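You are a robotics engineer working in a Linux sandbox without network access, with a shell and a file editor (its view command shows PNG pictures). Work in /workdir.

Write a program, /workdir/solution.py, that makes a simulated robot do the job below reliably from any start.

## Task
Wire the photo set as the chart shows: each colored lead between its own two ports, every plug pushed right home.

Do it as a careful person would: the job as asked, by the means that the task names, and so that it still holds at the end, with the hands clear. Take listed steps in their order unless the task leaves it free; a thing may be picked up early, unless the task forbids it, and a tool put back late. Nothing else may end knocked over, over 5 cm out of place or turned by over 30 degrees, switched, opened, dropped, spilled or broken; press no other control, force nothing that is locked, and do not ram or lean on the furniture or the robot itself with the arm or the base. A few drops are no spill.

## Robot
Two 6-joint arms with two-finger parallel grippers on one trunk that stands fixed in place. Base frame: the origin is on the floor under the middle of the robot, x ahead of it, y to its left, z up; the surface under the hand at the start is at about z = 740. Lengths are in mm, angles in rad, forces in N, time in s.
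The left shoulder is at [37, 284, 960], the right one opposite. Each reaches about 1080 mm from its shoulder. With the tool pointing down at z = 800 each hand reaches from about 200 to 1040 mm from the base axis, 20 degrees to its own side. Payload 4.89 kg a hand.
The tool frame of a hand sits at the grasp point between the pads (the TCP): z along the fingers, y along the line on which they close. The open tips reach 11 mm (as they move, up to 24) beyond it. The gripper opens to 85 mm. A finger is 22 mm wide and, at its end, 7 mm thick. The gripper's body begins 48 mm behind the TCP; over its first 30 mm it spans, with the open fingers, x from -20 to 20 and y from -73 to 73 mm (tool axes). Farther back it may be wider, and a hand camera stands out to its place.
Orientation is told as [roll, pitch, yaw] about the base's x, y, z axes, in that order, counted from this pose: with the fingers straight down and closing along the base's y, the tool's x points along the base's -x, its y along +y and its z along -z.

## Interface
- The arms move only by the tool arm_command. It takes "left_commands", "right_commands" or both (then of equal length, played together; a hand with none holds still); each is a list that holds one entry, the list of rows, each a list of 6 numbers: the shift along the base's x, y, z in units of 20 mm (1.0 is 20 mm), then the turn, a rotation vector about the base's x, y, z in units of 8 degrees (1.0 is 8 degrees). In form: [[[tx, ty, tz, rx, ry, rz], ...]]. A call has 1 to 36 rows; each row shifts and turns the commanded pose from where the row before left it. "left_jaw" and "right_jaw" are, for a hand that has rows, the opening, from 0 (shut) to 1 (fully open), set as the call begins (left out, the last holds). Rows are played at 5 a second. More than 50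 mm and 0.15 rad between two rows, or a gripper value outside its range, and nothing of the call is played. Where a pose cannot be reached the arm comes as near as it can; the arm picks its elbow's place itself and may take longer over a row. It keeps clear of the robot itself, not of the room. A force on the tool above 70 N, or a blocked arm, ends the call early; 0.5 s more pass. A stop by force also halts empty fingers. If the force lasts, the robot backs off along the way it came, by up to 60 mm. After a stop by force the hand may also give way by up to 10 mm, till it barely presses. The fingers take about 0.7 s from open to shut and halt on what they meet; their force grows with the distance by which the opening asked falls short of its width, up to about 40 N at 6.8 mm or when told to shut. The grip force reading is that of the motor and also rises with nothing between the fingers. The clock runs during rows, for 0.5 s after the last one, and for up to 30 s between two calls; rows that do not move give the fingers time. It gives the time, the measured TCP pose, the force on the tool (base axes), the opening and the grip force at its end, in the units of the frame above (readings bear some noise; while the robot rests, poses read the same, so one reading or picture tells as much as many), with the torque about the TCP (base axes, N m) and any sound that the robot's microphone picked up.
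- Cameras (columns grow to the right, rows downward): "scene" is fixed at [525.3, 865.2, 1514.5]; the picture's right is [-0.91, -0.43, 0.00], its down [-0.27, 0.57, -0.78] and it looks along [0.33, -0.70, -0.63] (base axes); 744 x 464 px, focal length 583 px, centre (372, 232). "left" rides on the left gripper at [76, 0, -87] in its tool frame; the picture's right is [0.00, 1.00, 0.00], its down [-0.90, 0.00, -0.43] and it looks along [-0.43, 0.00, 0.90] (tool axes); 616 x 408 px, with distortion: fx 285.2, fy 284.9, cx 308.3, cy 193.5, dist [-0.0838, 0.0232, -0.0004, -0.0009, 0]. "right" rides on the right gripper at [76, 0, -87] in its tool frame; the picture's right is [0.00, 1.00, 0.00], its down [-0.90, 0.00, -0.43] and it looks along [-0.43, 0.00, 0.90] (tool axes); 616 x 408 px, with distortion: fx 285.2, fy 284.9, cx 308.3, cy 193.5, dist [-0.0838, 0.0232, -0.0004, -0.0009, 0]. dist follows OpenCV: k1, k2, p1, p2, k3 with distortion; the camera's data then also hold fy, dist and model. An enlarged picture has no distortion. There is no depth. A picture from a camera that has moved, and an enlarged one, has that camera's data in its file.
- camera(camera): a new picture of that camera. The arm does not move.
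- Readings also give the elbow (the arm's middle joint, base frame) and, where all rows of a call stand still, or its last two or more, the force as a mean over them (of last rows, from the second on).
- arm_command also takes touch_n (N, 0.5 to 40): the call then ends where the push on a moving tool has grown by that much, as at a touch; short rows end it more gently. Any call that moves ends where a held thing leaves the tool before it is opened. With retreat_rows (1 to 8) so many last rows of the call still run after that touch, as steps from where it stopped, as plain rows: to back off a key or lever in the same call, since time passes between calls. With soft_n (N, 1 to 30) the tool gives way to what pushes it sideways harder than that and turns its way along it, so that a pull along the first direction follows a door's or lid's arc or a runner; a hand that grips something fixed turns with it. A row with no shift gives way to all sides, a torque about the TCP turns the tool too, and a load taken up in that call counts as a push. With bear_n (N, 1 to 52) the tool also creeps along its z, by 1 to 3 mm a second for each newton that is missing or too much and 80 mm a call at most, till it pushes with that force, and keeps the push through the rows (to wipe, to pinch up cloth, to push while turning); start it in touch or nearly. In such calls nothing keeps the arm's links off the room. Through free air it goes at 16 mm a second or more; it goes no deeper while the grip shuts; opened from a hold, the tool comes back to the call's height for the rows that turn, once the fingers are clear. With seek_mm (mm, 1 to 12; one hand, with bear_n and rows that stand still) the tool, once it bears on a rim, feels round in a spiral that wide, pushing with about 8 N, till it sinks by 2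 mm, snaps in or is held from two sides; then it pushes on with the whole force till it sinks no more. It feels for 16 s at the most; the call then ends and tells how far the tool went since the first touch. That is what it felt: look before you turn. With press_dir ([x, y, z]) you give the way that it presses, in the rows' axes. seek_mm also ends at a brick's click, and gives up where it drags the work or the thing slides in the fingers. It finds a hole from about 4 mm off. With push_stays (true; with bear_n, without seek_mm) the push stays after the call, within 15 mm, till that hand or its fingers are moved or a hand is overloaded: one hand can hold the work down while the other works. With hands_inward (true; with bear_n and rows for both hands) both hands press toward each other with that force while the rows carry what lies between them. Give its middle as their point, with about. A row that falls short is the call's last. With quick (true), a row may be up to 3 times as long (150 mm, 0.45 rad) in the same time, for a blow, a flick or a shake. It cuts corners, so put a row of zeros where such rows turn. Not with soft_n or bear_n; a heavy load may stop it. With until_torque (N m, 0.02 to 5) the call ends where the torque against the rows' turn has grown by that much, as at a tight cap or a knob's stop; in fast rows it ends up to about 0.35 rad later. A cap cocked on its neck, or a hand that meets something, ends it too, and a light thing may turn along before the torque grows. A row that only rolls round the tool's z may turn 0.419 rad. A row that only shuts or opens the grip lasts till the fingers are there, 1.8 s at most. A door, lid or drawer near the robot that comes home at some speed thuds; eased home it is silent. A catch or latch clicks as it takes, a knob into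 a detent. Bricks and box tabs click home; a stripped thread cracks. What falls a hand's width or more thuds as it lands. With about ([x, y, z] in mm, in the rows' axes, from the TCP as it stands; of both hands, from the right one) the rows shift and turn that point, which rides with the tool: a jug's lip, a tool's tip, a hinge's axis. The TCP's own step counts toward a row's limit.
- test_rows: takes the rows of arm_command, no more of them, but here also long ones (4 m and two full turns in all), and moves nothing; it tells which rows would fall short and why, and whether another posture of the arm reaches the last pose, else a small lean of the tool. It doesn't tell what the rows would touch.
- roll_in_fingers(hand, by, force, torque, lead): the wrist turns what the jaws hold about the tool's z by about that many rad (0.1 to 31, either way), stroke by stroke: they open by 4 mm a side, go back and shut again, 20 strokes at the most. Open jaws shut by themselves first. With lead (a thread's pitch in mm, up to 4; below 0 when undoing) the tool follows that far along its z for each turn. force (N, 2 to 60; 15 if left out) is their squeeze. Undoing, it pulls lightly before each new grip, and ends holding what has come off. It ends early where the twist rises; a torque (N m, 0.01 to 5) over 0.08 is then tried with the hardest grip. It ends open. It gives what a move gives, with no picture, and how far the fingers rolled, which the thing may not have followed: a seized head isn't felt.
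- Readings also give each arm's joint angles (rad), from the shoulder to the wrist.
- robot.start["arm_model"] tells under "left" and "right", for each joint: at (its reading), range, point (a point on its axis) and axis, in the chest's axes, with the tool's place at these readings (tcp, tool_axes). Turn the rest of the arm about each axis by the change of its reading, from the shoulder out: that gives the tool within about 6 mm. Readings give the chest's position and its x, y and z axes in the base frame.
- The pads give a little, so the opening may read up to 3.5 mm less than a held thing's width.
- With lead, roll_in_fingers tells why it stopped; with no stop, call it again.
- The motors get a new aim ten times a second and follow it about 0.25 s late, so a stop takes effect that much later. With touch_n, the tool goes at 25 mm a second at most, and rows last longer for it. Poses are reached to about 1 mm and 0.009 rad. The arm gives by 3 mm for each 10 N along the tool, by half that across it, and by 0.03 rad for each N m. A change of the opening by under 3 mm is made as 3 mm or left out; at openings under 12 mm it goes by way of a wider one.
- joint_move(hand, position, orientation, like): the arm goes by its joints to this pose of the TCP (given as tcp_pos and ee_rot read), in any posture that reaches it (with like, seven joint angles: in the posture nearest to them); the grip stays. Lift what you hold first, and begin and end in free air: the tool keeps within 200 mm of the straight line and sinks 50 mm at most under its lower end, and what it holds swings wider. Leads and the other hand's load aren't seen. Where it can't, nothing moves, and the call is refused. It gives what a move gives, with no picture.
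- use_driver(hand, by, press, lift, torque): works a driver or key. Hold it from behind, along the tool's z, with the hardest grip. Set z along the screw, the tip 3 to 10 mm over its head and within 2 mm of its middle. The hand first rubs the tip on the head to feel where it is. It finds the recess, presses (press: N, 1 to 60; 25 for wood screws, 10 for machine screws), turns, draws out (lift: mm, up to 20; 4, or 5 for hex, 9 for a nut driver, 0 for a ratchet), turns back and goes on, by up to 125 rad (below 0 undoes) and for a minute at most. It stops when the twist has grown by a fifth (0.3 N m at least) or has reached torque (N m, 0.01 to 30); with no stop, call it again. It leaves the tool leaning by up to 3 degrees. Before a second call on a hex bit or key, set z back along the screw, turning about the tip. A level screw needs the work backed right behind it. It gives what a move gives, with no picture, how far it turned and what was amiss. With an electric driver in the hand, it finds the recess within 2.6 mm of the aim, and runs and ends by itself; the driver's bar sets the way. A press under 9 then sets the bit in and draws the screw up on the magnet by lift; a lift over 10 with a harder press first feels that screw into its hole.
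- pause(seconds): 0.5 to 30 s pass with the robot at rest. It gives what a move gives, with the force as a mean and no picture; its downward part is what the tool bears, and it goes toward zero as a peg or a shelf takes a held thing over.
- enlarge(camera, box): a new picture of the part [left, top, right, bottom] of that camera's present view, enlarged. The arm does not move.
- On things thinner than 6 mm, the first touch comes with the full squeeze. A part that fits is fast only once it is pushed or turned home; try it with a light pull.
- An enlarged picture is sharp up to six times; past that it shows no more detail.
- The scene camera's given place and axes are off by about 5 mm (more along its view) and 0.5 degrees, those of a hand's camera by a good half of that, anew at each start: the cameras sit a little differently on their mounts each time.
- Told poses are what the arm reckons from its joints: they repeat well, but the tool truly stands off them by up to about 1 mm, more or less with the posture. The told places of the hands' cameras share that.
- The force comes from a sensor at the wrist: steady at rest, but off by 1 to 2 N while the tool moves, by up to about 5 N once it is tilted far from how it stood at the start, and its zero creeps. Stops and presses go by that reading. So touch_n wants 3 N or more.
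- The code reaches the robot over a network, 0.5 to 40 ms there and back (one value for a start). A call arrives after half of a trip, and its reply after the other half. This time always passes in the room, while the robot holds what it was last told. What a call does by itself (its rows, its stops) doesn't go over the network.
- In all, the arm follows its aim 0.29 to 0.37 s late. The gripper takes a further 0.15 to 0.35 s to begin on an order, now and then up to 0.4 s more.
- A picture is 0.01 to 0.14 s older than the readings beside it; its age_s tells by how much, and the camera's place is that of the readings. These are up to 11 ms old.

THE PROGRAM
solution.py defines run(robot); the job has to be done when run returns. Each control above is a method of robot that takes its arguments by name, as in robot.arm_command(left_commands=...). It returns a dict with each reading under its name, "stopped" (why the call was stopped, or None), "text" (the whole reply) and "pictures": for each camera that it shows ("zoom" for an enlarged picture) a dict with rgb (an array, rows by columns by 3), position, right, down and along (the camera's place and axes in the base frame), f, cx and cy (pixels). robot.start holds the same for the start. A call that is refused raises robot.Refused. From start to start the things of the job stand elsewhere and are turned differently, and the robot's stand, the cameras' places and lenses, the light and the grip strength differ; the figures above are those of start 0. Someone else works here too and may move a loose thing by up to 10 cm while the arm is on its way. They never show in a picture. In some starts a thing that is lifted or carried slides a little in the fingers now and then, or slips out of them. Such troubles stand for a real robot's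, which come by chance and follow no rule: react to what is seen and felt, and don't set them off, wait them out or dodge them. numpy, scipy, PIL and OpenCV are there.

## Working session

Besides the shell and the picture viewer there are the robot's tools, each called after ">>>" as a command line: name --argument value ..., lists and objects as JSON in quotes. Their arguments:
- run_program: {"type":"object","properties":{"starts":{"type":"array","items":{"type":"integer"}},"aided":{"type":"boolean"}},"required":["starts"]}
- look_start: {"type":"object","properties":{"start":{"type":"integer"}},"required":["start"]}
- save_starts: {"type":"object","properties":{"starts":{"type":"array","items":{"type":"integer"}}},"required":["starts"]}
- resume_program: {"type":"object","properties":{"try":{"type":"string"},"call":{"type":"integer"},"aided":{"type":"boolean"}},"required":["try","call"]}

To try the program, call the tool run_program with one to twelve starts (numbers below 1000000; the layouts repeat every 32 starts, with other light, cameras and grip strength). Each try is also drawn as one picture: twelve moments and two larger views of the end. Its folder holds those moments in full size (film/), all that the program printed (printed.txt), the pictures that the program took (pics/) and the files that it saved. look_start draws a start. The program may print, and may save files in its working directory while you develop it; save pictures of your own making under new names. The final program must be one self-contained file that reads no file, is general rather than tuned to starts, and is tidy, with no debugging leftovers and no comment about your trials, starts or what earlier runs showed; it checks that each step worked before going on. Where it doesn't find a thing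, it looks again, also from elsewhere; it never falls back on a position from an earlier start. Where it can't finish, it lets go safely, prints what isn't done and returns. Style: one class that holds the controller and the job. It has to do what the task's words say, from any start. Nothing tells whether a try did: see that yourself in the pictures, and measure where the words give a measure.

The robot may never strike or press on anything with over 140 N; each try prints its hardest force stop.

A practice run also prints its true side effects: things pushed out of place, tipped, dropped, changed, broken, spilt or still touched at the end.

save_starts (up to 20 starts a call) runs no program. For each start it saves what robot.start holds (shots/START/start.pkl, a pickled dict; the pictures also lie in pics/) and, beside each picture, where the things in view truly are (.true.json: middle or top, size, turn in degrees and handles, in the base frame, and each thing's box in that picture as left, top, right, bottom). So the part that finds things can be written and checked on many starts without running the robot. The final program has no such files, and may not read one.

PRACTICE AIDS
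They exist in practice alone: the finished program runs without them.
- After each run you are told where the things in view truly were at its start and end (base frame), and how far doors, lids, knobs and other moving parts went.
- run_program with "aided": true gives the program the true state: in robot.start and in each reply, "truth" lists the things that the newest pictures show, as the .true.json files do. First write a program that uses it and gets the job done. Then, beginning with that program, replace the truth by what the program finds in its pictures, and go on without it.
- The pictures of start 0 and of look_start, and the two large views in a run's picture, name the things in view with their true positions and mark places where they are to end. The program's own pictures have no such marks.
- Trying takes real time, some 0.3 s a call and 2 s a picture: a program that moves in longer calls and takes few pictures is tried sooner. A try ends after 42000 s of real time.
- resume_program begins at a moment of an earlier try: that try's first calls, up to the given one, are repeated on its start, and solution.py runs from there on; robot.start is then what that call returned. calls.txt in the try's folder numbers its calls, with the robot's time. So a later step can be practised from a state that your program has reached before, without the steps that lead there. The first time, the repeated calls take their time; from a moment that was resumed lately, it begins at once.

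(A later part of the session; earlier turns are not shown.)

```bash
cd /workdir && cat src/30_see.py
```

```text
    # ------------------------------------------------------------------ pictures

    def make_view(self, camera, picture):
        """A picture with its camera's data and with where the grippers stood."""
        view = SimpleNamespace(
            camera=camera, rgb=picture["rgb"], told_at=np.array(picture["position"], float),
            told_axes=np.column_stack([picture["right"], picture["down"], picture["along"]]),
            matrix=np.array([[picture["f"], 0, picture["cx"] - 0.5],
                             [0, picture.get("fy", picture["f"]), picture["cy"] - 0.5], [0, 0, 1]]),
            dist=np.array(picture.get("dist", np.zeros(5)), float), masks=None,
            grippers=[(*self.pose(hand), self.opening(hand)) for hand in HANDS])
        self.place_view(view, self.mount[camera])
        return view

    @staticmethod
    def place_view(view, mount):
        view.at = view.told_at + view.told_axes @ mount[:3]
        view.axes = view.told_axes @ turn(mount[3:])

    def take(self, camera):
        self.call("camera", camera=camera)
        view = self.make_view(camera, self.state["pictures"][camera])
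        pixels = view.rgb[::3, ::3].reshape(-1, 3).astype(float)
        bright = pixels.max(axis=1)
        grey = (pixels.min(axis=1) > 0.67 * bright) & (bright >= np.median(bright))
        if grey.mean() > 0.05:
            self.white[camera] = np.median(pixels[grey], axis=0)
        view.white = self.white[camera]
        return view

    def take_enlarged(self, camera, point, radius):
        """An enlarged picture of what lies within radius of the point, or None if out of view."""
        wide = self.wide_view(camera)
        middle = self.project(wide, point)
        half = max(35.0, radius * wide.matrix[0, 0] / np.linalg.norm(point - wide.at)) * np.array([1.5, 1.0])
        size = np.array(wide.rgb.shape[1::-1])
        if np.any(middle < 0) or np.any(middle > size):
            return None
        half = np.minimum(half, size / 2)
        middle = np.clip(middle, half, size - half)
        self.call("enlarge", camera=camera, box=[int(v) for v in (*(middle - half), *(middle + half))])
        view = self.make_view(camera, self.state["pictures"]["zoom"])
        view.white = self.white[camera]
        return view

    def wide_view(self, hand):
        """The geometry of a hand's camera as it stands now, without a new picture."""
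        picture = dict(self.robot.start["pictures"][hand])
        tcp, axes = self.pose(hand)
        sin, cos = np.sin(CAMERA_TILT), np.cos(CAMERA_TILT)
        picture.update(position=tcp + axes @ CAMERA_AT, right=axes[:, 1],
                       down=axes @ (-cos, 0, -sin), along=axes @ (-sin, 0, cos))
        return self.make_view(hand, picture)

    @staticmethod
    def project(view, points):
        local = (np.asarray(points, float) - view.at) @ view.axes
        depth = np.maximum(local[..., 2], 1.0)
        x, y = (np.clip(local[..., i] / depth, -2, 2) for i in (0, 1))
        k1, k2, p1, p2, k3 = view.dist
        r = x * x + y * y
        gain = 1 + r * (k1 + r * (k2 + r * k3))
        bent = np.stack([x * gain + 2 * p1 * x * y + p2 * (r + 2 * x * x),
                         y * gain + p1 * (r + 2 * y * y) + 2 * p2 * x * y], axis=-1)
        return bent * view.matrix.diagonal()[:2] + view.matrix[:2, 2]

    @staticmethod
    def rays(view, pixels):
        flat = cv2.undistortPoints(np.reshape(pixels, (-1, 1, 2)).astype(float), view.matrix, view.dist)[:, 0]
        return np.column_stack([flat, np.ones(len(flat))]) @ view.axes.T

    def sample(self, view, image, points, outside=0.0):
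        """The image's values where the points (rows by columns by 3) show in the view."""
        pixels = self.project(view, points).astype(np.float32)
        return cv2.remap(image, pixels[..., 0], pixels[..., 1], cv2.INTER_LINEAR, borderValue=outside)

    def masks(self, view):
        """How much each pixel is of each lead's colour; notes also what another colour or a gripper may hide."""
        if view.masks is None:
            rgb = cv2.GaussianBlur(view.rgb.astype(np.float32), (0, 0), 0.6) / view.white.astype(np.float32)
            hue, saturation, value = cv2.split(cv2.cvtColor(rgb, cv2.COLOR_RGB2HSV))
            coloured = np.clip(saturation * value / 0.04 - 1, 0, 1)
            view.masks, view.foreign = {}, {}
            for colour, (middle, width, full) in COLOURS.items():
                off = np.abs((hue - middle + 180) % 360 - 180) - width
                view.masks[colour] = np.clip(0.5 - off / 3, 0, 1) * coloured * np.clip((saturation / full - 0.3) / 0.45, 0, 1)
                view.foreign[colour] = cv2.dilate((off > 5) * (saturation > 0.3) * coloured, np.ones((3, 3)))
            hidden = np.zeros(hue.shape, np.uint8)
            for tcp, axes, opening in view.grippers:
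                for block in self.gripper_blocks(opening):
                    points = tcp + block @ axes.T
                    if np.all((points - view.at) @ view.axes[:, 2] > 5):
                        cv2.fillConvexPoly(hidden, cv2.convexHull(self.project(view, points).astype(np.int32)), 1)
            view.hidden = hidden.astype(np.float32)
        return view.masks

    @staticmethod
    def gripper_blocks(opening):
        """The gripper as convex blocks in the tool's frame, a little oversize."""
        half = opening / 2
        tip = 25.5 - 13 * (opening / FULL_OPENING) ** 2.3
        blocks = [corners((-22, -48, -105), (22, 48, -46))]
        for side in ((1, 1, 1), (1, -1, 1)):
            knuckle = corners((-16, half, tip - 50), (16, half + 36, tip - 38))
            blocks.append(corners((-12.5, half, tip - 40), (12.5, half + 9, tip)) * side)
            blocks.append(np.vstack([corners((-9, half + 7, tip - 20), (9, half + 14, tip - 6)), knuckle]) * side)
            blocks.append(np.vstack([knuckle, corners((-21, 5, -85), (21, 72, -60))]) * side)
        return blocks

    # ------------------------------------------------------------------ finding the ports

    def find_holes(self, view):
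        """Solid dark spots in a bright surround, as points at the height of the boxes' tops."""
        step, start = 0.5, np.array([600.0, -480.0])
        x, y = np.meshgrid(np.arange(900) * step + start[0], np.arange(2000) * step + start[1], indexing="ij")
        top = np.stack([x, y, np.full_like(x, TABLE_Z + BOX_HEIGHT)], axis=-1)
        grey = self.sample(view, view.rgb.max(axis=2).astype(np.float32), top)
        around = cv2.morphologyEx(grey, cv2.MORPH_CLOSE, np.ones((25, 25), np.uint8))
        count, labels, stats, _ = cv2.connectedComponentsWithStats(
            ((grey < 0.6 * around) & (around > 50)).astype(np.uint8))
        holes = []
        for label in range(1, count):
            left, first, width, height, area = stats[label]
            if not 15 < area * step ** 2 < 130 or max(width, height) * step > 19 or min(left, first) < 6:
                continue
            window = np.s_[first - 6:first + height + 6, left - 6:left + width + 6]
            spot = (labels[window] == label).astype(np.uint8)
            near = cv2.dilate(spot, np.ones((7, 7), np.uint8)) > 0
            ring = grey[window][(cv2.dilate(spot, np.ones((13, 13), np.uint8)) > 0) & ~near]
            white = np.median(ring)
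            weight = np.clip(0.85 - grey[window] / max(white, 1), 0, 0.45) * near
            solid = area > 0.9 * cv2.contourArea(cv2.convexHull(np.argwhere(spot)))
            if solid and np.percentile(ring, 5) > 0.8 * white and weight.any():
                holes.append(start + step * (np.array(ndimage.center_of_mass(weight)) + (first - 6, left - 6)))
        return np.reshape(holes, (-1, 2))

    def match_ports(self, view):
        """Which port each hole of the view is, by their pattern: port number -> point."""
        holes = self.find_holes(view) @ (1, 1j)
        pattern = np.array(list(PORTS.values())) @ (1, 1j)
        best_score, best = 4.5, {}
        for i, j in np.argwhere(~np.eye(len(holes), dtype=bool)):
            for a, b in zip(*np.triu_indices(len(pattern), 1)):
                factor = (holes[j] - holes[i]) / (pattern[b] - pattern[a])
                if abs(abs(factor) - 1) > 0.05 or abs(np.angle(factor)) > 0.8:
                    continue
                gaps = np.abs(((pattern - pattern[a]) * factor + holes[i])[:, None] - holes)
                hit = np.flatnonzero(gaps.min(axis=1) < 4)
                score = len(hit) - gaps.min(axis=1)[hit].sum() / 40
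                if score > best_score:
                    best_score, best = score, {k: holes[gaps[k].argmin()] for k in hit}
        return {k: np.array([c.real, c.imag, TABLE_Z + BOX_HEIGHT]) for k, c in best.items()}

    def calibrate(self, sightings):
        """Fit the set's place, each port and both cameras' mounts to all sightings at once."""
        pattern = np.array([(x, y, 0.0) for x, y in PORTS.values()])
        seen = [(view, list(found), self.project(view, list(found.values()))) for view, found in sightings]
        guess = np.median([p - pattern[k] for _, found in sightings for k, p in found.items()], axis=0)
        spread = np.r_[np.tile([2, 2, 4, 0.005, 0.005, 0.005], 2), np.tile([0.4, 0.4, 0.1], 8), 200, 200, 0.25, 0.3]
        start = np.r_[np.zeros(36), guess, 0]

        def places(x):
            return x[36:39] + (pattern + x[12:36].reshape(8, 3)) @ turn(UP * x[39]).T

        def misses(x):
            parts = [(x - start) / spread]
            for view, numbers, pixels in seen:
                self.place_view(view, x[:12].reshape(2, 6)[HANDS.index(view.camera)])
                parts.append((self.project(view, places(x)[numbers]) - pixels).ravel() / 0.5)
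            return np.concatenate(parts)

        x = least_squares(misses, start, loss="soft_l1", f_scale=2.0, x_scale=np.minimum(spread, 2)).x
        self.mount = dict(zip(HANDS, x[:12].reshape(2, 6)))
        self.ports = dict(zip(PORTS, places(x)))
        self.origin, self.set_axes = x[36:39] - UP * BOX_HEIGHT, turn(UP * x[39])
        return np.median(np.abs(misses(x)[40:])) * 0.5

    # ------------------------------------------------------------------ finding the plugs

    def patches(self, views, colour, centre, radius):
        """The views, each resampled on a disc through the centre that faces its camera."""
        ticks = np.arange(-radius, radius + 0.1, 0.8)
        grid = np.stack(np.meshgrid(ticks, ticks), axis=-1)
        patches = []
        for view in views:
            axes = axes_along(centre - view.at, -view.axes[:, 1])
            distance = np.linalg.norm(centre - view.at)
            points = centre + grid @ axes[:, 1:].T
            own = self.sample(view, self.masks(view)[colour], points)
            covered = self.sample(view, view.foreign[colour] + view.hidden, points, outside=1.0)
            known = ((covered < 0.25) | (own > 0.7)) & (np.linalg.norm(grid, axis=-1) <= radius)
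            if np.sum(own[known] > 0.5) > 80:
                patches.append(SimpleNamespace(
                    at=view.at, axes=axes, distance=distance, grid=grid[known], own=own[known],
                    blur=max(0.45, 0.6 * distance / view.matrix[0, 0]), play=0.3 + 0.002 * distance))
        return patches

    @staticmethod
    def outline_distance(patch, grid, size, centre, axes):
        """Signed distance of points of the patch from the outline of a plug's body and sleeve."""
        rounding = 1.8
        half = np.array([PLUG_BODY, *size]) / 2
        model = np.vstack([corners(rounding - half, half - rounding),
                           (-half[0], 0, 0), (-half[0] - PLUG_SLEEVE - 4, 0, 0)])
        local = (centre + model @ axes.T - patch.at) @ patch.axes
        scale = patch.distance / local[:, 0]
        flat = local[:, 1:] * scale[:, None]
        hull = flat[cv2.convexHull(flat[:8].astype(np.float32), returnPoints=False)[:, 0]]
        edges = np.roll(hull, -1, axis=0) - hull
        normals = edges[:, ::-1] * (1, -1) / (np.linalg.norm(edges, axis=1, keepdims=True) + 1e-9)
        between = normals + np.roll(normals, 1, axis=0)
        normals = np.vstack([normals, between / (np.linalg.norm(between, axis=1, keepdims=True) + 1e-9)])
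        body = (grid @ normals.T - (hull @ normals.T).max(axis=0)).max(axis=1) - rounding * scale[:8].mean()
        run = flat[9] - flat[8]
        share = np.clip((grid - flat[8]) @ run / (run @ run + 1e-6), 0, 1)
        sleeve = np.linalg.norm(grid - flat[8] - share[:, None] * run, axis=1) - (4.0 - 2.1 * share) * scale[8]
        return np.minimum(body, sleeve)

    def fit_plug(self, patches, size, centre, axes, spread):
        """Move a plug's model till its outline fits all patches, each of which may shift a little.

        A plug's x points to its pin; size is its width along y and its thickness along z.
        The spread says, in these axes, how far the first guess may be off in place and turn.
        """
        prior = 1 / np.r_[spread, np.repeat([patch.play for patch in patches], 2)] ** 2
        nudges = np.diag([0.1, 0.1, 0.1, 0.005, 0.005, 0.005])
        x = np.zeros(len(prior))
        for least_blur in (3, 3, 2, 2, 1.5, 1, 1, 0, 0, 0, 0, 0):
            poses = [(centre + axes @ y[:3], axes @ turn(y[3:])) for y in (x[:6], *(x[:6] + nudges))]
            normal, pull, cost, filled, stray = np.diag(prior), -prior * x, prior @ x ** 2, [], []
            for number, patch in enumerate(patches):
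                columns = np.r_[:6, 6 + 2 * number, 7 + 2 * number]
                grid, blur = patch.grid + x[columns[6:]], 1.5 * max(patch.blur, least_blur)
                distance = self.outline_distance(patch, grid, size, *poses[0])
                edge = np.tanh(distance / blur)
                weight = 0.25 / patch.blur
                miss = 0.5 - 0.5 * edge - patch.own
                band = np.abs(distance) < 2.5 * blur
                moved = [self.outline_distance(patch, grid[band], size, *pose) for pose in poses[1:]]
                moved += [self.outline_distance(patch, grid[band] + shift, size, *poses[0]) for shift in np.eye(2) / 10]
                slopes = (np.array(moved) - distance[band]) / np.r_[nudges.diagonal(), 0.1, 0.1][:, None]
                slopes *= -0.5 * (1 - edge[band] ** 2) / blur
                normal[np.ix_(columns, columns)] += weight * slopes @ slopes.T
                pull[columns] -= weight * slopes @ miss[band]
                cost += weight * miss @ miss
                filled.append(patch.own[distance < -0.7].sum() / max(60, np.sum(distance < -0.7)))
                stray.append(patch.own[(distance > 1.5) & (distance < 4)].sum() / np.sum(patch.own > 0.5))
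            x += np.linalg.solve(normal + np.diag(0.05 * normal.diagonal()), pull)
        return SimpleNamespace(size=size, centre=poses[0][0], axes=poses[0][1], cost=cost,
                               fit=min(filled) - np.mean(stray))

    def fit_loose_plug(self, views, colour, guess):
        """The plug that lies near the guess, as two views or more show it, or None."""
        patches = self.patches(views, colour, guess, 36)
        if len(patches) < 2:
            return None
        flat = (PLUG_WIDTH[colour], PLUG_THICKNESS)
        starts = [(guess + shift * heading(angle), axes_along(heading(angle), UP))
                  for angle in np.arange(12) * np.pi / 6 for shift in (-6, 0, 6)]
        centre, axes = max(starts, key=lambda start: sum(
            (patch.own - 0.4) @ (self.outline_distance(patch, patch.grid, flat, *start) < 0) for patch in patches))
        free = (8, 8, 8, 0.2, 0.4, 0.4)
        first = self.fit_plug(patches, flat, centre, axes, free)
        first = min((self.fit_plug(patches, flat, first.centre, first.axes @ turn(UP * end), free) for end in (0, np.pi)),
                    key=lambda fit: fit.cost)
        rolled = [self.fit_plug(patches, flat, first.centre, first.axes @ turn((eighth * np.pi / 4, 0, 0)), free)
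                  for eighth in ((1,) if flat[0] == flat[1] else (1, 2, -1))]
        plug = min([first, *rolled], key=lambda fit: fit.cost + 5 * (fit is not first))
        if abs(plug.axes[2, 1]) > abs(plug.axes[2, 2]):
            plug.size, plug.axes = flat[::-1], plug.axes @ turn((np.pi / 2, 0, 0))
        rest = self.origin[2] + plug.size[1] / 2
        plug.flat = False
        if plug.centre[2] < rest + 10 and abs(plug.axes[2, 0]) < 0.45:
            lying = self.fit_plug(patches, plug.size, np.r_[plug.centre[:2], rest],
                                  axes_along(plug.axes[:, 0] * (1, 1, 0), UP), (8, 8, 0.7, 0.05, 0.03, 0.4))
            low = plug.centre[2] < rest + 2 and abs(plug.axes[2, 1]) < 0.3
            if lying.cost < plug.cost + (50 if low else 17):
                plug, lying.flat = lying, True
        plug.colour, plug.port = colour, None
        return plug if plug.fit > 0.6 else None

    def thickness(self, view, colour):
        """For each pixel of the colour, how many pixels it is from the colour's edge."""
        mask = cv2.morphologyEx((self.masks(view)[colour] > 0.4).astype(np.uint8), cv2.MORPH_CLOSE, np.ones((2, 2)))
        return cv2.distanceTransform(mask, cv2.DIST_L2, 5)

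    def plug_guesses(self, views, colour):
        """Places where at least two views show something of the colour as thick as a plug."""
        depths = [self.thickness(view, colour) for view in views]
        heights = self.origin[2] + np.arange(5, 90, 2.0)
        guesses = []
        for view, depth in zip(views, depths):
            rows, columns = np.nonzero((depth >= 2) & (depth == ndimage.maximum_filter(depth, 5)))
            if not len(rows):
                continue
            rays = self.rays(view, np.column_stack([columns, rows]))
            points = view.at + rays[:, None] * ((heights - view.at[2]) / np.minimum(rays[:, 2:], -0.05))[..., None]
            votes, doubts = 0, 0
            for other, other_depth in zip(views, depths):
                scale = ((points - other.at) @ other.axes[:, 2]) / other.matrix[0, 0]
                inside = self.sample(other, other_depth, points) * scale
                visible = self.sample(other, other.hidden, points, outside=1.0) < 0.5
                votes = votes + np.where(inside > 3.8, np.minimum(inside, 6.5), 0)
                doubts = doubts + (visible & (inside < 1))
            score = np.where(votes > 7.5, votes - 4 * doubts - 0.02 * (heights - heights[0]), 0)
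            guesses += [(row.max(), line[row.argmax()]) for row, line in zip(score, points) if row.max() > 4]
        kept = []
        for _, point in sorted(guesses, key=lambda guess: -guess[0]):
            if self.on_table(point, -60) and all(np.linalg.norm(point - other) > 14 for other in kept):
                kept.append(point)
        return kept

    def fit_standing_plug(self, views, colour, port):
        """The plug that stands in the port, with how proud of its seat it is, or None."""
        home = self.ports[port] + UP * PLUG_BODY / 2
        patches = self.patches(views, colour, home, 30)
        if len(patches) < 2:
            return None
        size = (PLUG_WIDTH[colour], PLUG_THICKNESS)
        roll, leans = (0.3, np.arange(3) * np.pi / 6) if size[0] == size[1] else (0.03, [np.pi / 2])
        plug = min((self.fit_plug(patches, size, home + 2 * UP, axes_along(-UP, self.set_axes @ heading(lean)),
                                  (5, 0.4, 0.4, roll, 0.03, 0.03)) for lean in leans), key=lambda fit: fit.cost)
        plug.colour, plug.flat, plug.port, plug.proud = colour, False, port, plug.centre[2] - home[2]
        return plug if plug.fit > 0.6 and np.linalg.norm((plug.centre - home)[:2]) < 4 and plug.proud > -4 else None

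    def find_plugs(self, views, colour):
        """The loose plugs of a colour that the views show."""
        seated = [self.ports[port] + UP * PLUG_BODY / 2 for port in WIRING[colour] if port in self.wired | self.standing]
        plugs = []

        def apart(point, gap):
            return all(np.linalg.norm(point - other) > gap for other in seated + [plug.centre for plug in plugs])

        for guess in self.plug_guesses(views, colour)[:8]:
            if apart(guess, 17):
                found = self.fit_loose_plug(views, colour, guess)
                if found and apart(found.centre, 11):
                    plugs.append(found)
        return sorted(plugs, key=lambda plug: -plug.fit)[:2 - len(seated)]

    def find_cord(self, views, colour):
        """Points on the colour's cord, a few mm apart, each with the number of views that agree on it."""
        masks = [(self.masks(view)[colour] > 0.35).astype(np.uint8) for view in views]
        gaps = [cv2.distanceTransform(1 - mask, cv2.DIST_L2, 5) for mask in masks]
        heights = self.origin[2] + np.arange(2, 150, 1.5)
        cord = np.zeros((0, 4))
        for view, mask in zip(views, masks):
            depth = cv2.distanceTransform(mask, cv2.DIST_L2, 5)
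            rows, columns = np.nonzero((depth > 0) & (depth == ndimage.maximum_filter(depth, 3)))
            if not len(rows):
                continue
            rays = self.rays(view, np.column_stack([columns, rows])[::1 + len(rows) // 3000])
            points = view.at + rays[:, None] * ((heights - view.at[2]) / np.minimum(rays[:, 2:], -0.05))[..., None]
            votes, misses = 0, 0
            for other, gap in zip(views, gaps):
                visible = self.sample(other, other.hidden, points, outside=1.0) < 0.5
                off = self.sample(other, gap, points, outside=99.0)
                votes, misses = votes + (off < 1.2), misses + (visible & (off >= 1.2))
            score = np.where((votes >= 2) & (misses == 0), votes - 0.001 * np.arange(len(heights)), 0)
            best = np.arange(len(points)), score.argmax(axis=1)
            cord = np.vstack([cord, np.column_stack([points[best], votes[best]])[score[best] > 0]])
        cord = cord[np.argsort(-cord[:, 3])]
        cord = cord[self.gap_to(FURNITURE, cord[:, :3]).min(axis=0) > -3]
        return cord[np.unique(np.round(cord[:, :3] / 5), axis=0, return_index=True)[1]]

    def cord_handles(self, colour):
        """Straight, well seen bits of the cord, described like plugs so that they can be taken."""
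        cord = self.cords[colour][self.cords[colour][:, 3] > 2, :3]
        handles = []
        for point in cord:
            near = cord[np.linalg.norm(cord - point, axis=1) < 13]
            if len(near) < 4 or any(np.linalg.norm(point - handle.centre) < 12 for handle in handles):
                continue
            centre = near.mean(axis=0)
            _, spread, (along, *_) = np.linalg.svd(near - centre)
            if spread[1] < 0.25 * spread[0] and abs(along[2]) < 0.7:
                flat = centre[2] < self.origin[2] + CORD_THICKNESS + 1
                if flat:
                    centre[2], along[2] = self.origin[2] + CORD_THICKNESS / 2, 0
                handles.append(SimpleNamespace(colour=colour, size=(CORD_THICKNESS,) * 2, centre=centre,
                                               axes=axes_along(along, UP), flat=flat, port=None))
        return handles

    def in_set(self, points):
        return (np.asarray(points) - self.origin) @ self.set_axes

    def on_table(self, point, margin):
        """Whether the point is over the table in front of chart and backdrop."""
        x, y, _ = self.in_set(point)
        return TABLE_FRONT + margin < x < (250 if y > 200 else 330) and abs(y) < 600
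```

```bash
cd /workdir && cat src/40_job.py src/90_dev.py
```

```text
    # ------------------------------------------------------------------ looking around

    def look(self, hand, target, stances, count=3):
        """Pictures of the target from the first stances that the hand can get to."""
        self.park(OTHER[hand])
        views = []
        for distance, swing, tilt in stances:
            axes = turn(UP * np.radians(swing) * SIDE[hand]) @ turn((0, -np.radians(tilt), 0)) @ TOOL_DOWN
            sight = np.array([-np.sin(CAMERA_TILT - 0.25), 0, np.cos(CAMERA_TILT - 0.25)])
            goal = target - axes @ (CAMERA_AT + distance * sight), axes
            joints, exists = self.inverse(hand, goal[0][None], axes[None])
            if len(views) < count and exists[0] and self.clearance(hand, joints, self.opening(hand))[0] > 40:
                try:
                    self.travel(hand, goal)
                except RuntimeError:
                    continue
                views.append(self.take(hand))
        return views

    def find_set(self):
        """Look over the table till both cameras have seen the ports from several sides."""
        sightings = []
        for ahead, aside in ((850, 30), (800, 170), (800, -110), (720, 30)):
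            for hand in HANDS:
                target = np.array([ahead, aside, TABLE_Z + BOX_HEIGHT])
                sightings += [(view, self.match_ports(view)) for view in self.look(hand, target, PORT_STANCES)]
            sightings = [(view, found) for view, found in sightings if found]
            if all(sum(view.camera == hand for view, _ in sightings) >= 2 for hand in HANDS):
                if self.calibrate(sightings) < 0.6:
                    return
        raise RuntimeError("the ports were not found")

    def open_ports(self, colour):
        return [port for port in WIRING[colour] if port not in self.wired]

    @staticmethod
    def side_of(colour):
        return np.sign(sum(PORTS[port][1] for port in WIRING[colour]))

    def find_lead(self, colour):
        """Look for the lead's loose plugs and the cords around, first on its own side of the set, then elsewhere."""
        self.loose = {each: [] for each in WIRING}
        self.cords = {each: np.zeros((0, 4)) for each in WIRING}
        standing = [plug for plug in self.standing.values() if plug.colour == colour]
        for x, y in ((-10, 180), (20, 0), (60, 340), (-110, 340), (-20, -190), (-20, -380)):
            y *= self.side_of(colour)
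            hand = "left" if y + self.side_of(colour) > 0 else "right"
            target = self.origin + self.set_axes @ (x, y, 0)
            views = self.look(hand, target, PLUG_STANCES)
            for each in WIRING:
                self.cords[each] = np.vstack([self.cords[each], self.find_cord(views, each)])
                if self.open_ports(each) and not self.loose[each]:
                    self.loose[each] = [plug for plug in self.find_plugs(views, each)
                                        if np.linalg.norm(plug.centre - target) < 260]
            if self.loose[colour] or standing:
                return

    def check_ports(self):
        """See which ports hold a plug, and whether it is home. What seems amiss is looked at again, from nearer."""
        for colours in (("yellow", "green"), ("red", "blue")):
            hand = "left" if self.side_of(colours[0]) > 0 else "right"
            ports = {port: colour for colour in colours for port in WIRING[colour]}
            views = self.look(hand, np.mean([self.ports[port] for port in ports], axis=0) + 15 * UP, CHECK_STANCES)
            for port, colour in ports.items():
                plug = self.fit_standing_plug(views, colour, port)
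                if port in self.wired and (plug is None or plug.proud > 2.5):
                    again = self.look(hand, self.ports[port] + 15 * UP, CHECK_STANCES[::-1], count=4)
                    plug = self.fit_standing_plug(again, colour, port)
                    if len(again) > 1 and (plug is None or plug.proud > 3.5):
                        del self.wired[port]
                self.note("check", port, port in self.wired, plug and plug.proud, plug and plug.fit)
                self.standing.pop(port, None)
                if plug is not None and port not in self.wired:
                    self.standing[port] = plug

    # ------------------------------------------------------------------ choosing hand, hold and lean

    @staticmethod
    def in_hand(colour, size, slant, camera, shift=(0, 0, 0)):
        """A plug as it lies in the tool's frame when so held by its sides.

        Unshifted, the finger tips end just above the plug's underside and just behind its front.
        """
        sin, cos = np.sin(np.radians(slant)), np.cos(np.radians(slant))
        axes = np.array([(camera * sin, 0, camera * cos), (0, -camera, 0), (cos, 0, -sin)])
        tips = (FINGER_HEEL * [(1, 1, 1), (-1, 1, 1)]) @ axes
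        tcp = np.array([PLUG_BODY / 2 - 3 - tips[:, 0].max(), 0, 1.5 - size[1] / 2 - tips[:, 2].min()]) + shift
        return SimpleNamespace(colour=colour, size=size, axes=axes, centre=-axes @ tcp)

    @staticmethod
    def tool_pose(held, centre, axes):
        """The tool's pose that puts the held plug at this centre, with these axes."""
        tool = axes @ held.axes.T
        return centre - tool @ held.centre, tool

    def seat_pose(self, held, port, lean):
        """The tool's pose with the held plug home in the port and the hand leaning toward that side."""
        return self.tool_pose(held, self.ports[port] + UP * PLUG_BODY / 2, axes_along(-UP, self.set_axes @ heading(lean)))

    def pose_costs(self, hand, held, poses, rise, back, opening, ignore):
        """How awkward each working pose is, with its way up and back: infinite where it can't be."""
        places, axes = (np.array(part) for part in zip(*poses))
        gaps, strain, tangle = [], 0, 0
        for shift in (0, rise / 3 * UP, rise * UP, -back * axes[:, :, 2]):
            joints, exists = self.inverse(hand, places + shift, axes)
            gaps.append(np.where(exists, self.clearance(hand, joints, opening, ignore=ignore, working=True), -1))
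            strain = np.maximum(strain, 4 * np.maximum(0.6 - joints[:, 2], 0) + 2 * np.maximum(np.abs(joints[:, 5]) - 2.7, 0))
            tangle = np.maximum(tangle, self.tangle(hand, joints, opening, held))
        gaps = np.min(gaps, axis=0)
        return np.where(gaps > 0.5, strain + tangle + np.maximum(10 - gaps, 0) / 4, np.inf)

    def seats(self, hand, held, port):
        """The ways to set the held plug in the port, as cost and lean.

        A flat plug has to match its slot, and the hand should lean away from the lead's wired end.
        """
        leans = np.arange(48) * np.pi / 24
        if held.size[0] != held.size[1]:
            leans = leans[12::24] if held.size[0] > held.size[1] else leans[::24]
        poses = [self.seat_pose(held, port, lean) for lean in leans]
        costs = self.pose_costs(hand, held, poses, 40, 40, held.size[0] + 12, [port])
        for other in set(WIRING[held.colour]) & set(self.wired):
            toward = unit(np.subtract(PORTS[other], PORTS[port]))
            costs += [2.5 * max(0, 0.3 + heading(lean)[:2] @ toward) for lean in leans]
        return [(cost + self.failures[port, hand, round(lean * 2)], lean)
                for cost, lean in zip(costs, leans) if np.isfinite(cost)]

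    def grasps(self, plug, holds, shifts):
        """The ways that either hand can take the plug: by any faces if it is upright, else with the fingers level."""
        if abs(plug.axes[2, 0]) > 0.8:
            faces = [(plug.size[::1 - 2 * (quarter % 2)], turn((quarter * np.pi / 2, 0, 0))) for quarter in range(4)]
        else:
            faces = [(plug.size, plug.axes.T @ axes_along(plug.axes[:, 0], UP))]
        for size, spin in faces:
            kinds = [(slant, camera, cost + np.linalg.norm(shift) / 6, self.in_hand(plug.colour, size, slant, camera, shift))
                     for slant, camera, cost in holds for shift in shifts]
            poses = [self.tool_pose(held, plug.centre, plug.axes @ spin) for *_, held in kinds]
            for hand in HANDS:
                for play, extra in ((18, 0), (11, 0.8), (7, 2)):
                    opening = size[0] + play
                    costs = self.pose_costs(hand, kinds[0][3], poses, 60, 60 if plug.port else 0, opening, [plug, plug.port])
                    for (slant, camera, cost, held), pose, awkward in zip(kinds, poses, costs):
                        key = plug.colour, hand, slant, camera
                        cost += extra + awkward + self.failures[key] + 0.5 * (SIDE[hand] != self.side_of(plug.colour))
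                        if np.isfinite(cost):
                            yield SimpleNamespace(hand=hand, plug=plug, spin=spin, held=held, pose=pose, key=key,
                                                  opening=opening, cost=cost)

    def plan(self, plug, port):
        """The least awkward way to take the plug to the port, as grasp and lean, or None."""
        options, seats = [], {}
        for grasp in self.grasps(plug, HOLDS, [(0, 0, 0)]):
            key = grasp.key, grasp.held.size
            if key not in seats:
                seats[key] = self.seats(grasp.hand, grasp.held, port)
            ahead = (plug.axes @ grasp.spin)[:, 2 if plug.port else 0]
            for cost, lean in seats[key]:
                twist = np.arccos(self.set_axes @ heading(lean) @ ahead * 0.999)
                options.append((cost + grasp.cost + 0.4 * twist, grasp, lean))
        tried = set()
        for cost, grasp, lean in sorted(options, key=lambda option: option[0]):
            key = grasp.key, grasp.held.size, round(lean)
            if key not in tried and len(tried) < 12:
                tried.add(key)
                self.park(OTHER[grasp.hand])
                seat = self.seat_pose(grasp.held, port, lean)
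                lifted, over = (grasp.pose[0] + 60 * UP, grasp.pose[1]), (seat[0] + 40 * UP, seat[1])
                if self.route(grasp.hand, lifted, over, grasp.held.size[0], grasp.held):
                    self.note("plan", port, grasp.key, "open", grasp.opening, "lean", np.degrees(lean), "cost", cost, grasp.cost)
                    return grasp, lean
        return None

    # ------------------------------------------------------------------ one plug

    def look_closely(self, hand, plug):
        """The plug's centre and axes as the hand's camera shows them from just above."""
        patches = self.patches([self.take(hand)], plug.colour, plug.centre, 36)
        if not patches:
            raise RuntimeError("the plug is no longer there")
        centre, axes, spread = plug.centre, plug.axes, (2, 2, 1, 0.05, 0.05, 0.1)
        if plug.port:
            spread = (3, 0.4, 0.4, 0.05, 0.02, 0.02)
        elif plug.flat:
            centre, axes = np.r_[centre[:2], self.origin[2] + plug.size[1] / 2], axes_along(axes[:, 0] * (1, 1, 0), UP)
            spread = (4, 4, 0.05, 0.005, 0.005, 0.15)
        seen = self.fit_plug(patches, plug.size, centre, axes, spread)
        self.note("close", seen.centre, seen.centre - plug.centre, turn_between(plug.axes, seen.axes), "fit", seen.fit, plug.flat)
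        if seen.fit < 0.5 or np.linalg.norm(seen.centre - plug.centre) > 10:
            raise RuntimeError("the plug has moved")
        return seen

    def pick(self, grasp):
        """Take the plug, or the bit of cord, and lift it."""
        hand, plug, (place, tool) = grasp.hand, grasp.plug, grasp.pose
        is_plug = plug.size[0] > CORD_THICKNESS
        away = -tool[:, 2] if plug.port else UP
        self.park(OTHER[hand])
        self.travel(hand, (place + 60 * away, tool), grasp.opening)
        if is_plug:
            seen = self.look_closely(hand, plug)
            place, tool = self.tool_pose(grasp.held, seen.centre, seen.axes @ grasp.spin)
        if self.slide(hand, place + 20 * away, tool, touch_n=8) or self.slide(hand, place, stride=3, touch_n=5):
            self.note("touch", self.pose(hand)[0] - place)
            if np.linalg.norm(self.pose(hand)[0] - place) > 4:
                raise RuntimeError("something is in the fingers' way")
            self.slide(hand, self.pose(hand)[0] + away)
        short = (self.pose(hand)[0] - place) @ tool * (1, 0, 1)
        self.set_jaws(hand, 0)
        self.loose[plug.colour] = [each for each in self.loose[plug.colour] if each is not plug]
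        self.note("grip", self.opening(hand), self.state[hand + "_gripper_force"], short)
        width = self.opening(hand)
        if is_plug and not PLUG_THICKNESS - 2 < width < 24:
            raise RuntimeError("the fingers did not close on the plug")
        self.held[hand] = SimpleNamespace(**{**vars(grasp.held), "centre": grasp.held.centre - short})
        if plug.port:
            del self.standing[plug.port]
            if self.slide(hand, place + 30 * UP, stride=3, touch_n=40):
                self.let_go(hand, 40)
                raise RuntimeError(f"the plug does not come out of {plug.port}")
        if self.slide(hand, place + 60 * UP, touch_n=12):
            self.slide(hand, place + 15 * UP, touch_n=35)
            raise RuntimeError("the lead is caught")
        self.check_hold(hand)
        if plug.size[0] != plug.size[1] and abs(self.opening(hand) - grasp.held.size[0]) > 2:
            raise RuntimeError("the flat plug lies askew in the fingers")

    def check_hold(self, hand):
        if self.opening(hand) < min(self.held[hand].size) - 4.5:
            self.held[hand] = None
            raise RuntimeError("the plug slipped out of the fingers")

    def nudge(self, hand, step, rows=1):
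        """Shift (mm) and turn (rad) the hand's aim, and let it settle. Gives the reply and the force."""
        row = step / np.repeat([20, np.radians(8)], 3) / rows
        reply = self.call("arm_command", **{hand + "_commands": [[row.tolist()] * rows + [[0.0] * 6] * 2]})
        return reply, np.array(reply[hand + "_contact_force"])

    def press(self, hand, seat, unloaded, limit):
        """Press the held plug straight down, step by step, till it snaps in, goes no farther or the limit is reached.

        The arm gives and the wrist bends under the load, so each step also takes out the sideways
        force and the tilt. Tells whether the plug snapped, and how far it sank under the load.
        """
        start, tool = self.pose(hand)
        sent, step, snapped_at, touched_at, sunk = np.zeros(6), np.zeros(6), None, None, 0.0
        curve = []
        for _ in range(20):
            step[2] = -2.5 if sunk and force[2] > limit - 8 else -4
            sent += step
            reply, force = self.nudge(hand, step)
            (place, axes), force = self.pose(hand), force - unloaded
            curve.append("%.1f:%.0f" % (place[2] - seat[2], force[2]))
            if snapped_at is None and "snap" in reply.get("heard", ""):
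                snapped_at = force[2]
                curve.append("snap")
            if touched_at is None and force[2] > 1.5:
                touched_at = place[2]
            sunk = 0.0 if touched_at is None else touched_at - place[2]
            if snapped_at is None:
                done = (force[2] > 20 and sunk < 0.8) or place[2] < seat[2] - 7
            else:
                done = force[2] > max(snapped_at + 8, 20)
            if done or force[2] > limit or reply["stopped"] or np.linalg.norm((place - start)[:2]) > 6:
                break
            step = np.r_[np.clip(0.3 * force[:2], -2, 2), 0, 0.9 * turn_between(axes, tool)]
        self.note("press", (place - seat)[:2], *curve)
        if not reply["stopped"]:
            self.nudge(hand, np.r_[place - start, turn_between(tool, axes)] - sent, rows=3)
        return snapped_at is not None, sunk

    def insert(self, hand, port, lean):
        """Carry the held plug to the port and push it home.

        If it stands on the rim, the hand feels for the hole; if it jams part way in,
        the fingers open for a moment so that it can right itself.
        """
        held = self.held[hand]
        seat, tool = self.seat_pose(held, port, lean)
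        self.travel(hand, (seat + 40 * UP, tool))
        self.check_hold(hand)
        self.probe("hover", hand)
        unloaded = self.nudge(hand, np.zeros(6))[1]
        if self.slide(hand, seat + (PLUG_PIN + 3) * UP, touch_n=5) and self.pose(hand)[0][2] > seat[2] + PLUG_PIN + 10:
            raise RuntimeError(f"something lies over {port}")
        depth = 0.0
        for limit in (32, 36, 42):
            snapped, sunk = self.press(hand, seat, unloaded, limit)
            depth += sunk
            if not snapped and depth < 2:
                self.probe("rim", hand)
                before = self.pose(hand)[0][2]
                reply = self.hold_still(hand, 3, bear_n=10, seek_mm=6, press_dir=[0, 0, -1])
                self.note("seek", self.pose(hand)[0] - seat, reply.get("heard"), (reply["stopped"] or "")[:80])
                snapped, depth = "snap" in reply.get("heard", ""), depth + before - self.pose(hand)[0][2]
                if depth < 1.5:
                    break
            elif not snapped and depth > 4:
                self.note("regrip")
                self.slide(hand, self.pose(hand)[0] + UP)
                self.set_jaws(hand, self.opening(hand) + 5)
                self.set_jaws(hand, 0)
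            if snapped:
                self.wired[port] = held.colour
                return self.let_go(hand, 40)
        self.probe("failed", hand)
        raise RuntimeError(f"the plug did not go into {port}")

    def let_go(self, hand, back):
        """Open the fingers, draw them back off the plug and rise."""
        self.set_jaws(hand, self.opening(hand) + 12)
        self.held[hand] = None
        place, tool = self.pose(hand)
        self.slide(hand, place - back * tool[:, 2] + (40 - back) * UP, touch_n=8)
        self.withdraw(hand)

    def lay_down(self, hand):
        """Lay the held plug flat on the nearest free spot from which it is easy to take.

        The first plug of a lead stays behind its fellow, as crossed ends would curl the cord.
        """
        held, (place, tool) = self.held[hand], self.pose(hand)
        side, easy = self.side_of(held.colour), self.in_hand(held.colour, held.size, *HOLDS[0][:2])
        others = [plug.centre for plugs in self.loose.values() for plug in plugs]
        fellows = [plug.centre for plug in self.loose[held.colour]] if len(self.open_ports(held.colour)) == 2 else []
        costs, poses, next_poses = [], [], []
        for x in range(-105, 50, 30):
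            for y in range(120, 370, 40):
                centre = self.origin + self.set_axes @ (x, y * side, held.size[1] / 2 + 1)
                cost = sum(max(0, 65 - np.linalg.norm(centre - other)) / 10 for other in others)
                cost += sum(3 * (centre[0] < fellow[0] + 20) for fellow in fellows) + np.linalg.norm((centre - place)[:2]) / 120
                for angle in np.arange(18) * np.pi / 9:
                    poses.append(self.tool_pose(held, centre, axes_along(heading(angle), UP)))
                    next_poses.append(self.tool_pose(easy, centre, axes_along(heading(angle), UP)))
                    costs.append(cost + 0.8 * np.linalg.norm(turn_between(tool, poses[-1][1])) + 0.5 * side * np.sin(angle))
        costs = costs + self.pose_costs(hand, held, poses, 60, 0, held.size[0] + 12, ())
        costs += np.minimum(self.pose_costs(hand, easy, next_poses, 60, 0, held.size[0] + 30, ()), 4)
        for number in np.argsort(costs)[:15]:
            place, tool = poses[number]
            if np.isfinite(costs[number]) and self.route(hand, self.pose(hand), (place + 60 * UP, tool), held.size[0], held):
                self.note("lay down", self.in_set(place), costs[number])
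                self.travel(hand, (place + 60 * UP, tool))
                self.set_down(hand)
                return
        raise RuntimeError("no place to lay the plug down")

    def set_down(self, hand):
        """Lower what the hand holds till it touches, and let go."""
        held, (place, tool) = self.held[hand], self.pose(hand)
        drop = (place + tool @ held.centre)[2] - self.origin[2] - held.size[1] / 2 - 1
        if drop < 15 or not self.slide(hand, place - (drop - 15) * UP, touch_n=5):
            self.slide(hand, place - drop * UP, stride=3, touch_n=5)
        self.let_go(hand, 0)

    def shift_lead(self, colour, plugs):
        """Bring a plug that is awkward to take, or can't be seen, into the open: by its body or else by its cord."""
        shifts = [(along, 0, up) for along in (0, -8, 7) for up in (0, 4)]
        grasps = [grasp for plug in plugs for grasp in self.grasps(plug, STEEP_HOLDS, shifts)]
        if min((grasp.cost for grasp in grasps), default=np.inf) > 4.5:
            anchors = [self.ports[port] for port in WIRING[colour] if port in self.wired] or [self.origin]
            for handle in self.cord_handles(colour):
                if plugs:
                    off = min(abs(np.linalg.norm(handle.centre - plug.centre) - 55) for plug in plugs)
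                else:
                    off = max(0, 300 - np.linalg.norm(handle.centre - anchors[0]))
                for grasp in self.grasps(handle, CORD_HOLDS, [(0, 0, -0.5 if handle.flat else -5)]):
                    grasp.cost += 3.5 + off / 30
                    grasps.append(grasp)
        if not grasps:
            raise RuntimeError(f"the {colour} lead can't be reached")
        grasp = min(grasps, key=lambda grasp: grasp.cost)
        self.note("shift", grasp.key, grasp.plug.size, self.in_set(grasp.plug.centre), grasp.opening, grasp.cost)
        self.failures[grasp.key] += 1
        self.pick(grasp)
        self.lay_down(grasp.hand)

    def free_hand(self, hand):
        """After a step that failed: get the hand empty and off the table."""
        if self.held[hand] is not None:
            self.probe("lost", hand)
            if self.pose(hand)[0][2] < self.origin[2] + BOX_HEIGHT + 45:
                self.slide(hand, self.pose(hand)[0] + 40 * UP, touch_n=30)
            if self.attempt(self.check_hold, hand):
                self.attempt(self.lay_down, hand)
        if self.held[hand] is not None:
            self.set_down(hand)
        elif self.pose(hand)[0][2] < self.origin[2] + CRUISE_HEIGHT:
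            if self.opening(hand) < 24:
                self.set_jaws(hand, self.opening(hand) + 10)
            self.slide(hand, self.pose(hand)[0] + 30 * UP, touch_n=8)
            self.withdraw(hand)

    # ------------------------------------------------------------------ the job

    def regrip_needed(self, plug, port):
        """Whether no hand can bring the flat plug into the port, holding it as it can be taken off the table."""
        return plug.size[0] > plug.size[1] and not any(
            self.seats(hand, self.in_hand(plug.colour, plug.size, slant, camera), port)
            for hand in HANDS for slant, camera, _ in HOLDS)

    def wire_plug(self, colour):
        """One step toward the lead's next open port: as a rule, a plug taken there and pushed home.

        A flat plug that needs another hold for its far port goes by way of the lead's near port.
        """
        self.find_lead(colour)
        self.probe("found", colour)
        port, (far, near) = self.open_ports(colour)[0], WIRING[colour]
        plugs = ([plug for plug in self.standing.values() if plug.colour == colour]
                 or sorted(self.loose[colour], key=lambda plug: -plug.centre[0]))[:1]
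        if not plugs:
            return self.shift_lead(colour, plugs)
        by_way = port == far and not plugs[0].port and self.regrip_needed(plugs[0], far)
        if by_way:
            port = near
        if port not in self.wired:
            plan = self.plan(plugs[0], port)
            if plan is None or (not plugs[0].port and plan[0].cost > 2.7 + 3 * self.failures["shift", port]):
                self.failures["shift", port] += 1
                return self.shift_lead(colour, plugs)
            grasp, lean = plan
            choices = [grasp.key, (port, grasp.hand, round(lean * 2))]
            self.failures.update(choices)
            self.pick(grasp)
            self.insert(grasp.hand, port, lean)
            self.failures.subtract(choices)
        if by_way:
            del self.wired[near]
            self.check_ports()

    def attempt(self, step, *arguments):
        """Whether the step worked; if not, tells why."""
        try:
            step(*arguments)
        except RuntimeError as trouble:
            self.note("TROUBLE", step.__name__, *arguments, str(trouble)[:80])
            return False
        return True

    def wire_lead(self, colour):
        for _ in range(9):
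            if self.open_ports(colour) and not self.attempt(self.wire_plug, colour):
                for hand in HANDS:
                    self.attempt(self.free_hand, hand)
                self.attempt(self.check_ports)

    def run(self):
        self.find_set()
        self.note("origin", self.origin)
        for _ in range(2):
            for colour in WIRING:
                self.wire_lead(colour)
            if self.attempt(self.check_ports) and len(self.wired) == len(PORTS):
                break
        for hand in HANDS:
            self.attempt(self.park, hand)
        print("open:", [port for port in PORTS if port not in self.wired])


import pickle, time, traceback
np.set_printoptions(precision=2, suppress=True, linewidth=200)


class Dev(Wirer):
    def __init__(self, robot):
        self.log = open("log.txt", "w")
        self.n = 0
        self.tags = Counter()
        super().__init__(robot)

    def call(self, name, **arguments):
        self.n += 1
        reply = super().call(name, **arguments)
        if reply.get("heard", "snap") != "snap" or (reply.get("stopped") and "seek_mm" not in arguments):
            self.note("  call", arguments.get("touch_n"), reply.get("heard"), (reply["stopped"] or "")[:90])
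        if name in ("camera", "enlarge"):
            pickle.dump(({k: v for k, v in self.state.items() if k != "pictures"},
                         {c: {k: v for k, v in p.items() if k != "rgb"} for c, p in reply["pictures"].items()},
                         self.mount, self.origin, self.set_axes, self.ports, dict(self.wired), self.held, self.standing, self.loose, self.cords, self.failures),
                        open(f"s{self.n:03d}.pkl", "wb"))
        return reply

    def note(self, *words):
        self.tags[words[0] if words[0] != "TROUBLE" else " ".join(words[2:])[:50]] += 1
        print(f"[{self.n} t{self.state['time']:.0f}]", *[round(float(w), 2) if isinstance(w, (float, np.floating)) else w for w in words], file=self.log, flush=True)

    def probe(self, tag, hand):
        if tag == "found":
            for colour, plugs in self.loose.items():
                for p in plugs if colour == hand else ():
                    self.note("  loose", colour, self.in_set(p.centre).round(), "dir", round(np.degrees(np.arctan2(p.axes[1, 0], p.axes[0, 0]))),
                              "tilt", np.degrees(np.arcsin(p.axes[2, :2])).round(), p.size, "fit", p.fit, p.flat)
            return
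        held = self.held[hand]
        if "truth" in self.robot.start and held is not None:
            place, tool = self.pose(hand)
            middle = place + tool @ (held.centre + 4.75 * held.axes[:, 0])
            if tag == "pressed": return
            self.take(hand)
            for t in self.state["truth"]:
                if t["name"] == held.colour + " plug" and np.linalg.norm(t["centre"] - middle) < 40:
                    self.note("  truth", tag, "off(plug axes)", (t["centre"] - middle) @ tool @ held.axes, "tilt", t["tilt"], "yaw", t["yaw"])


def run(robot):
    job = Dev(robot)
    began = time.process_time()
    try:
        job.run()
    except Exception:
        traceback.print_exc(file=job.log)
        print(traceback.format_exc()[-300:])
    print({k: v for k, v in job.tags.items() if k.strip().split()[0] not in ("origin", "loose", "plan", "close", "grip", "press", "truth", "check", "lay")})
    job.note("end cpu", time.process_time() - began)
```

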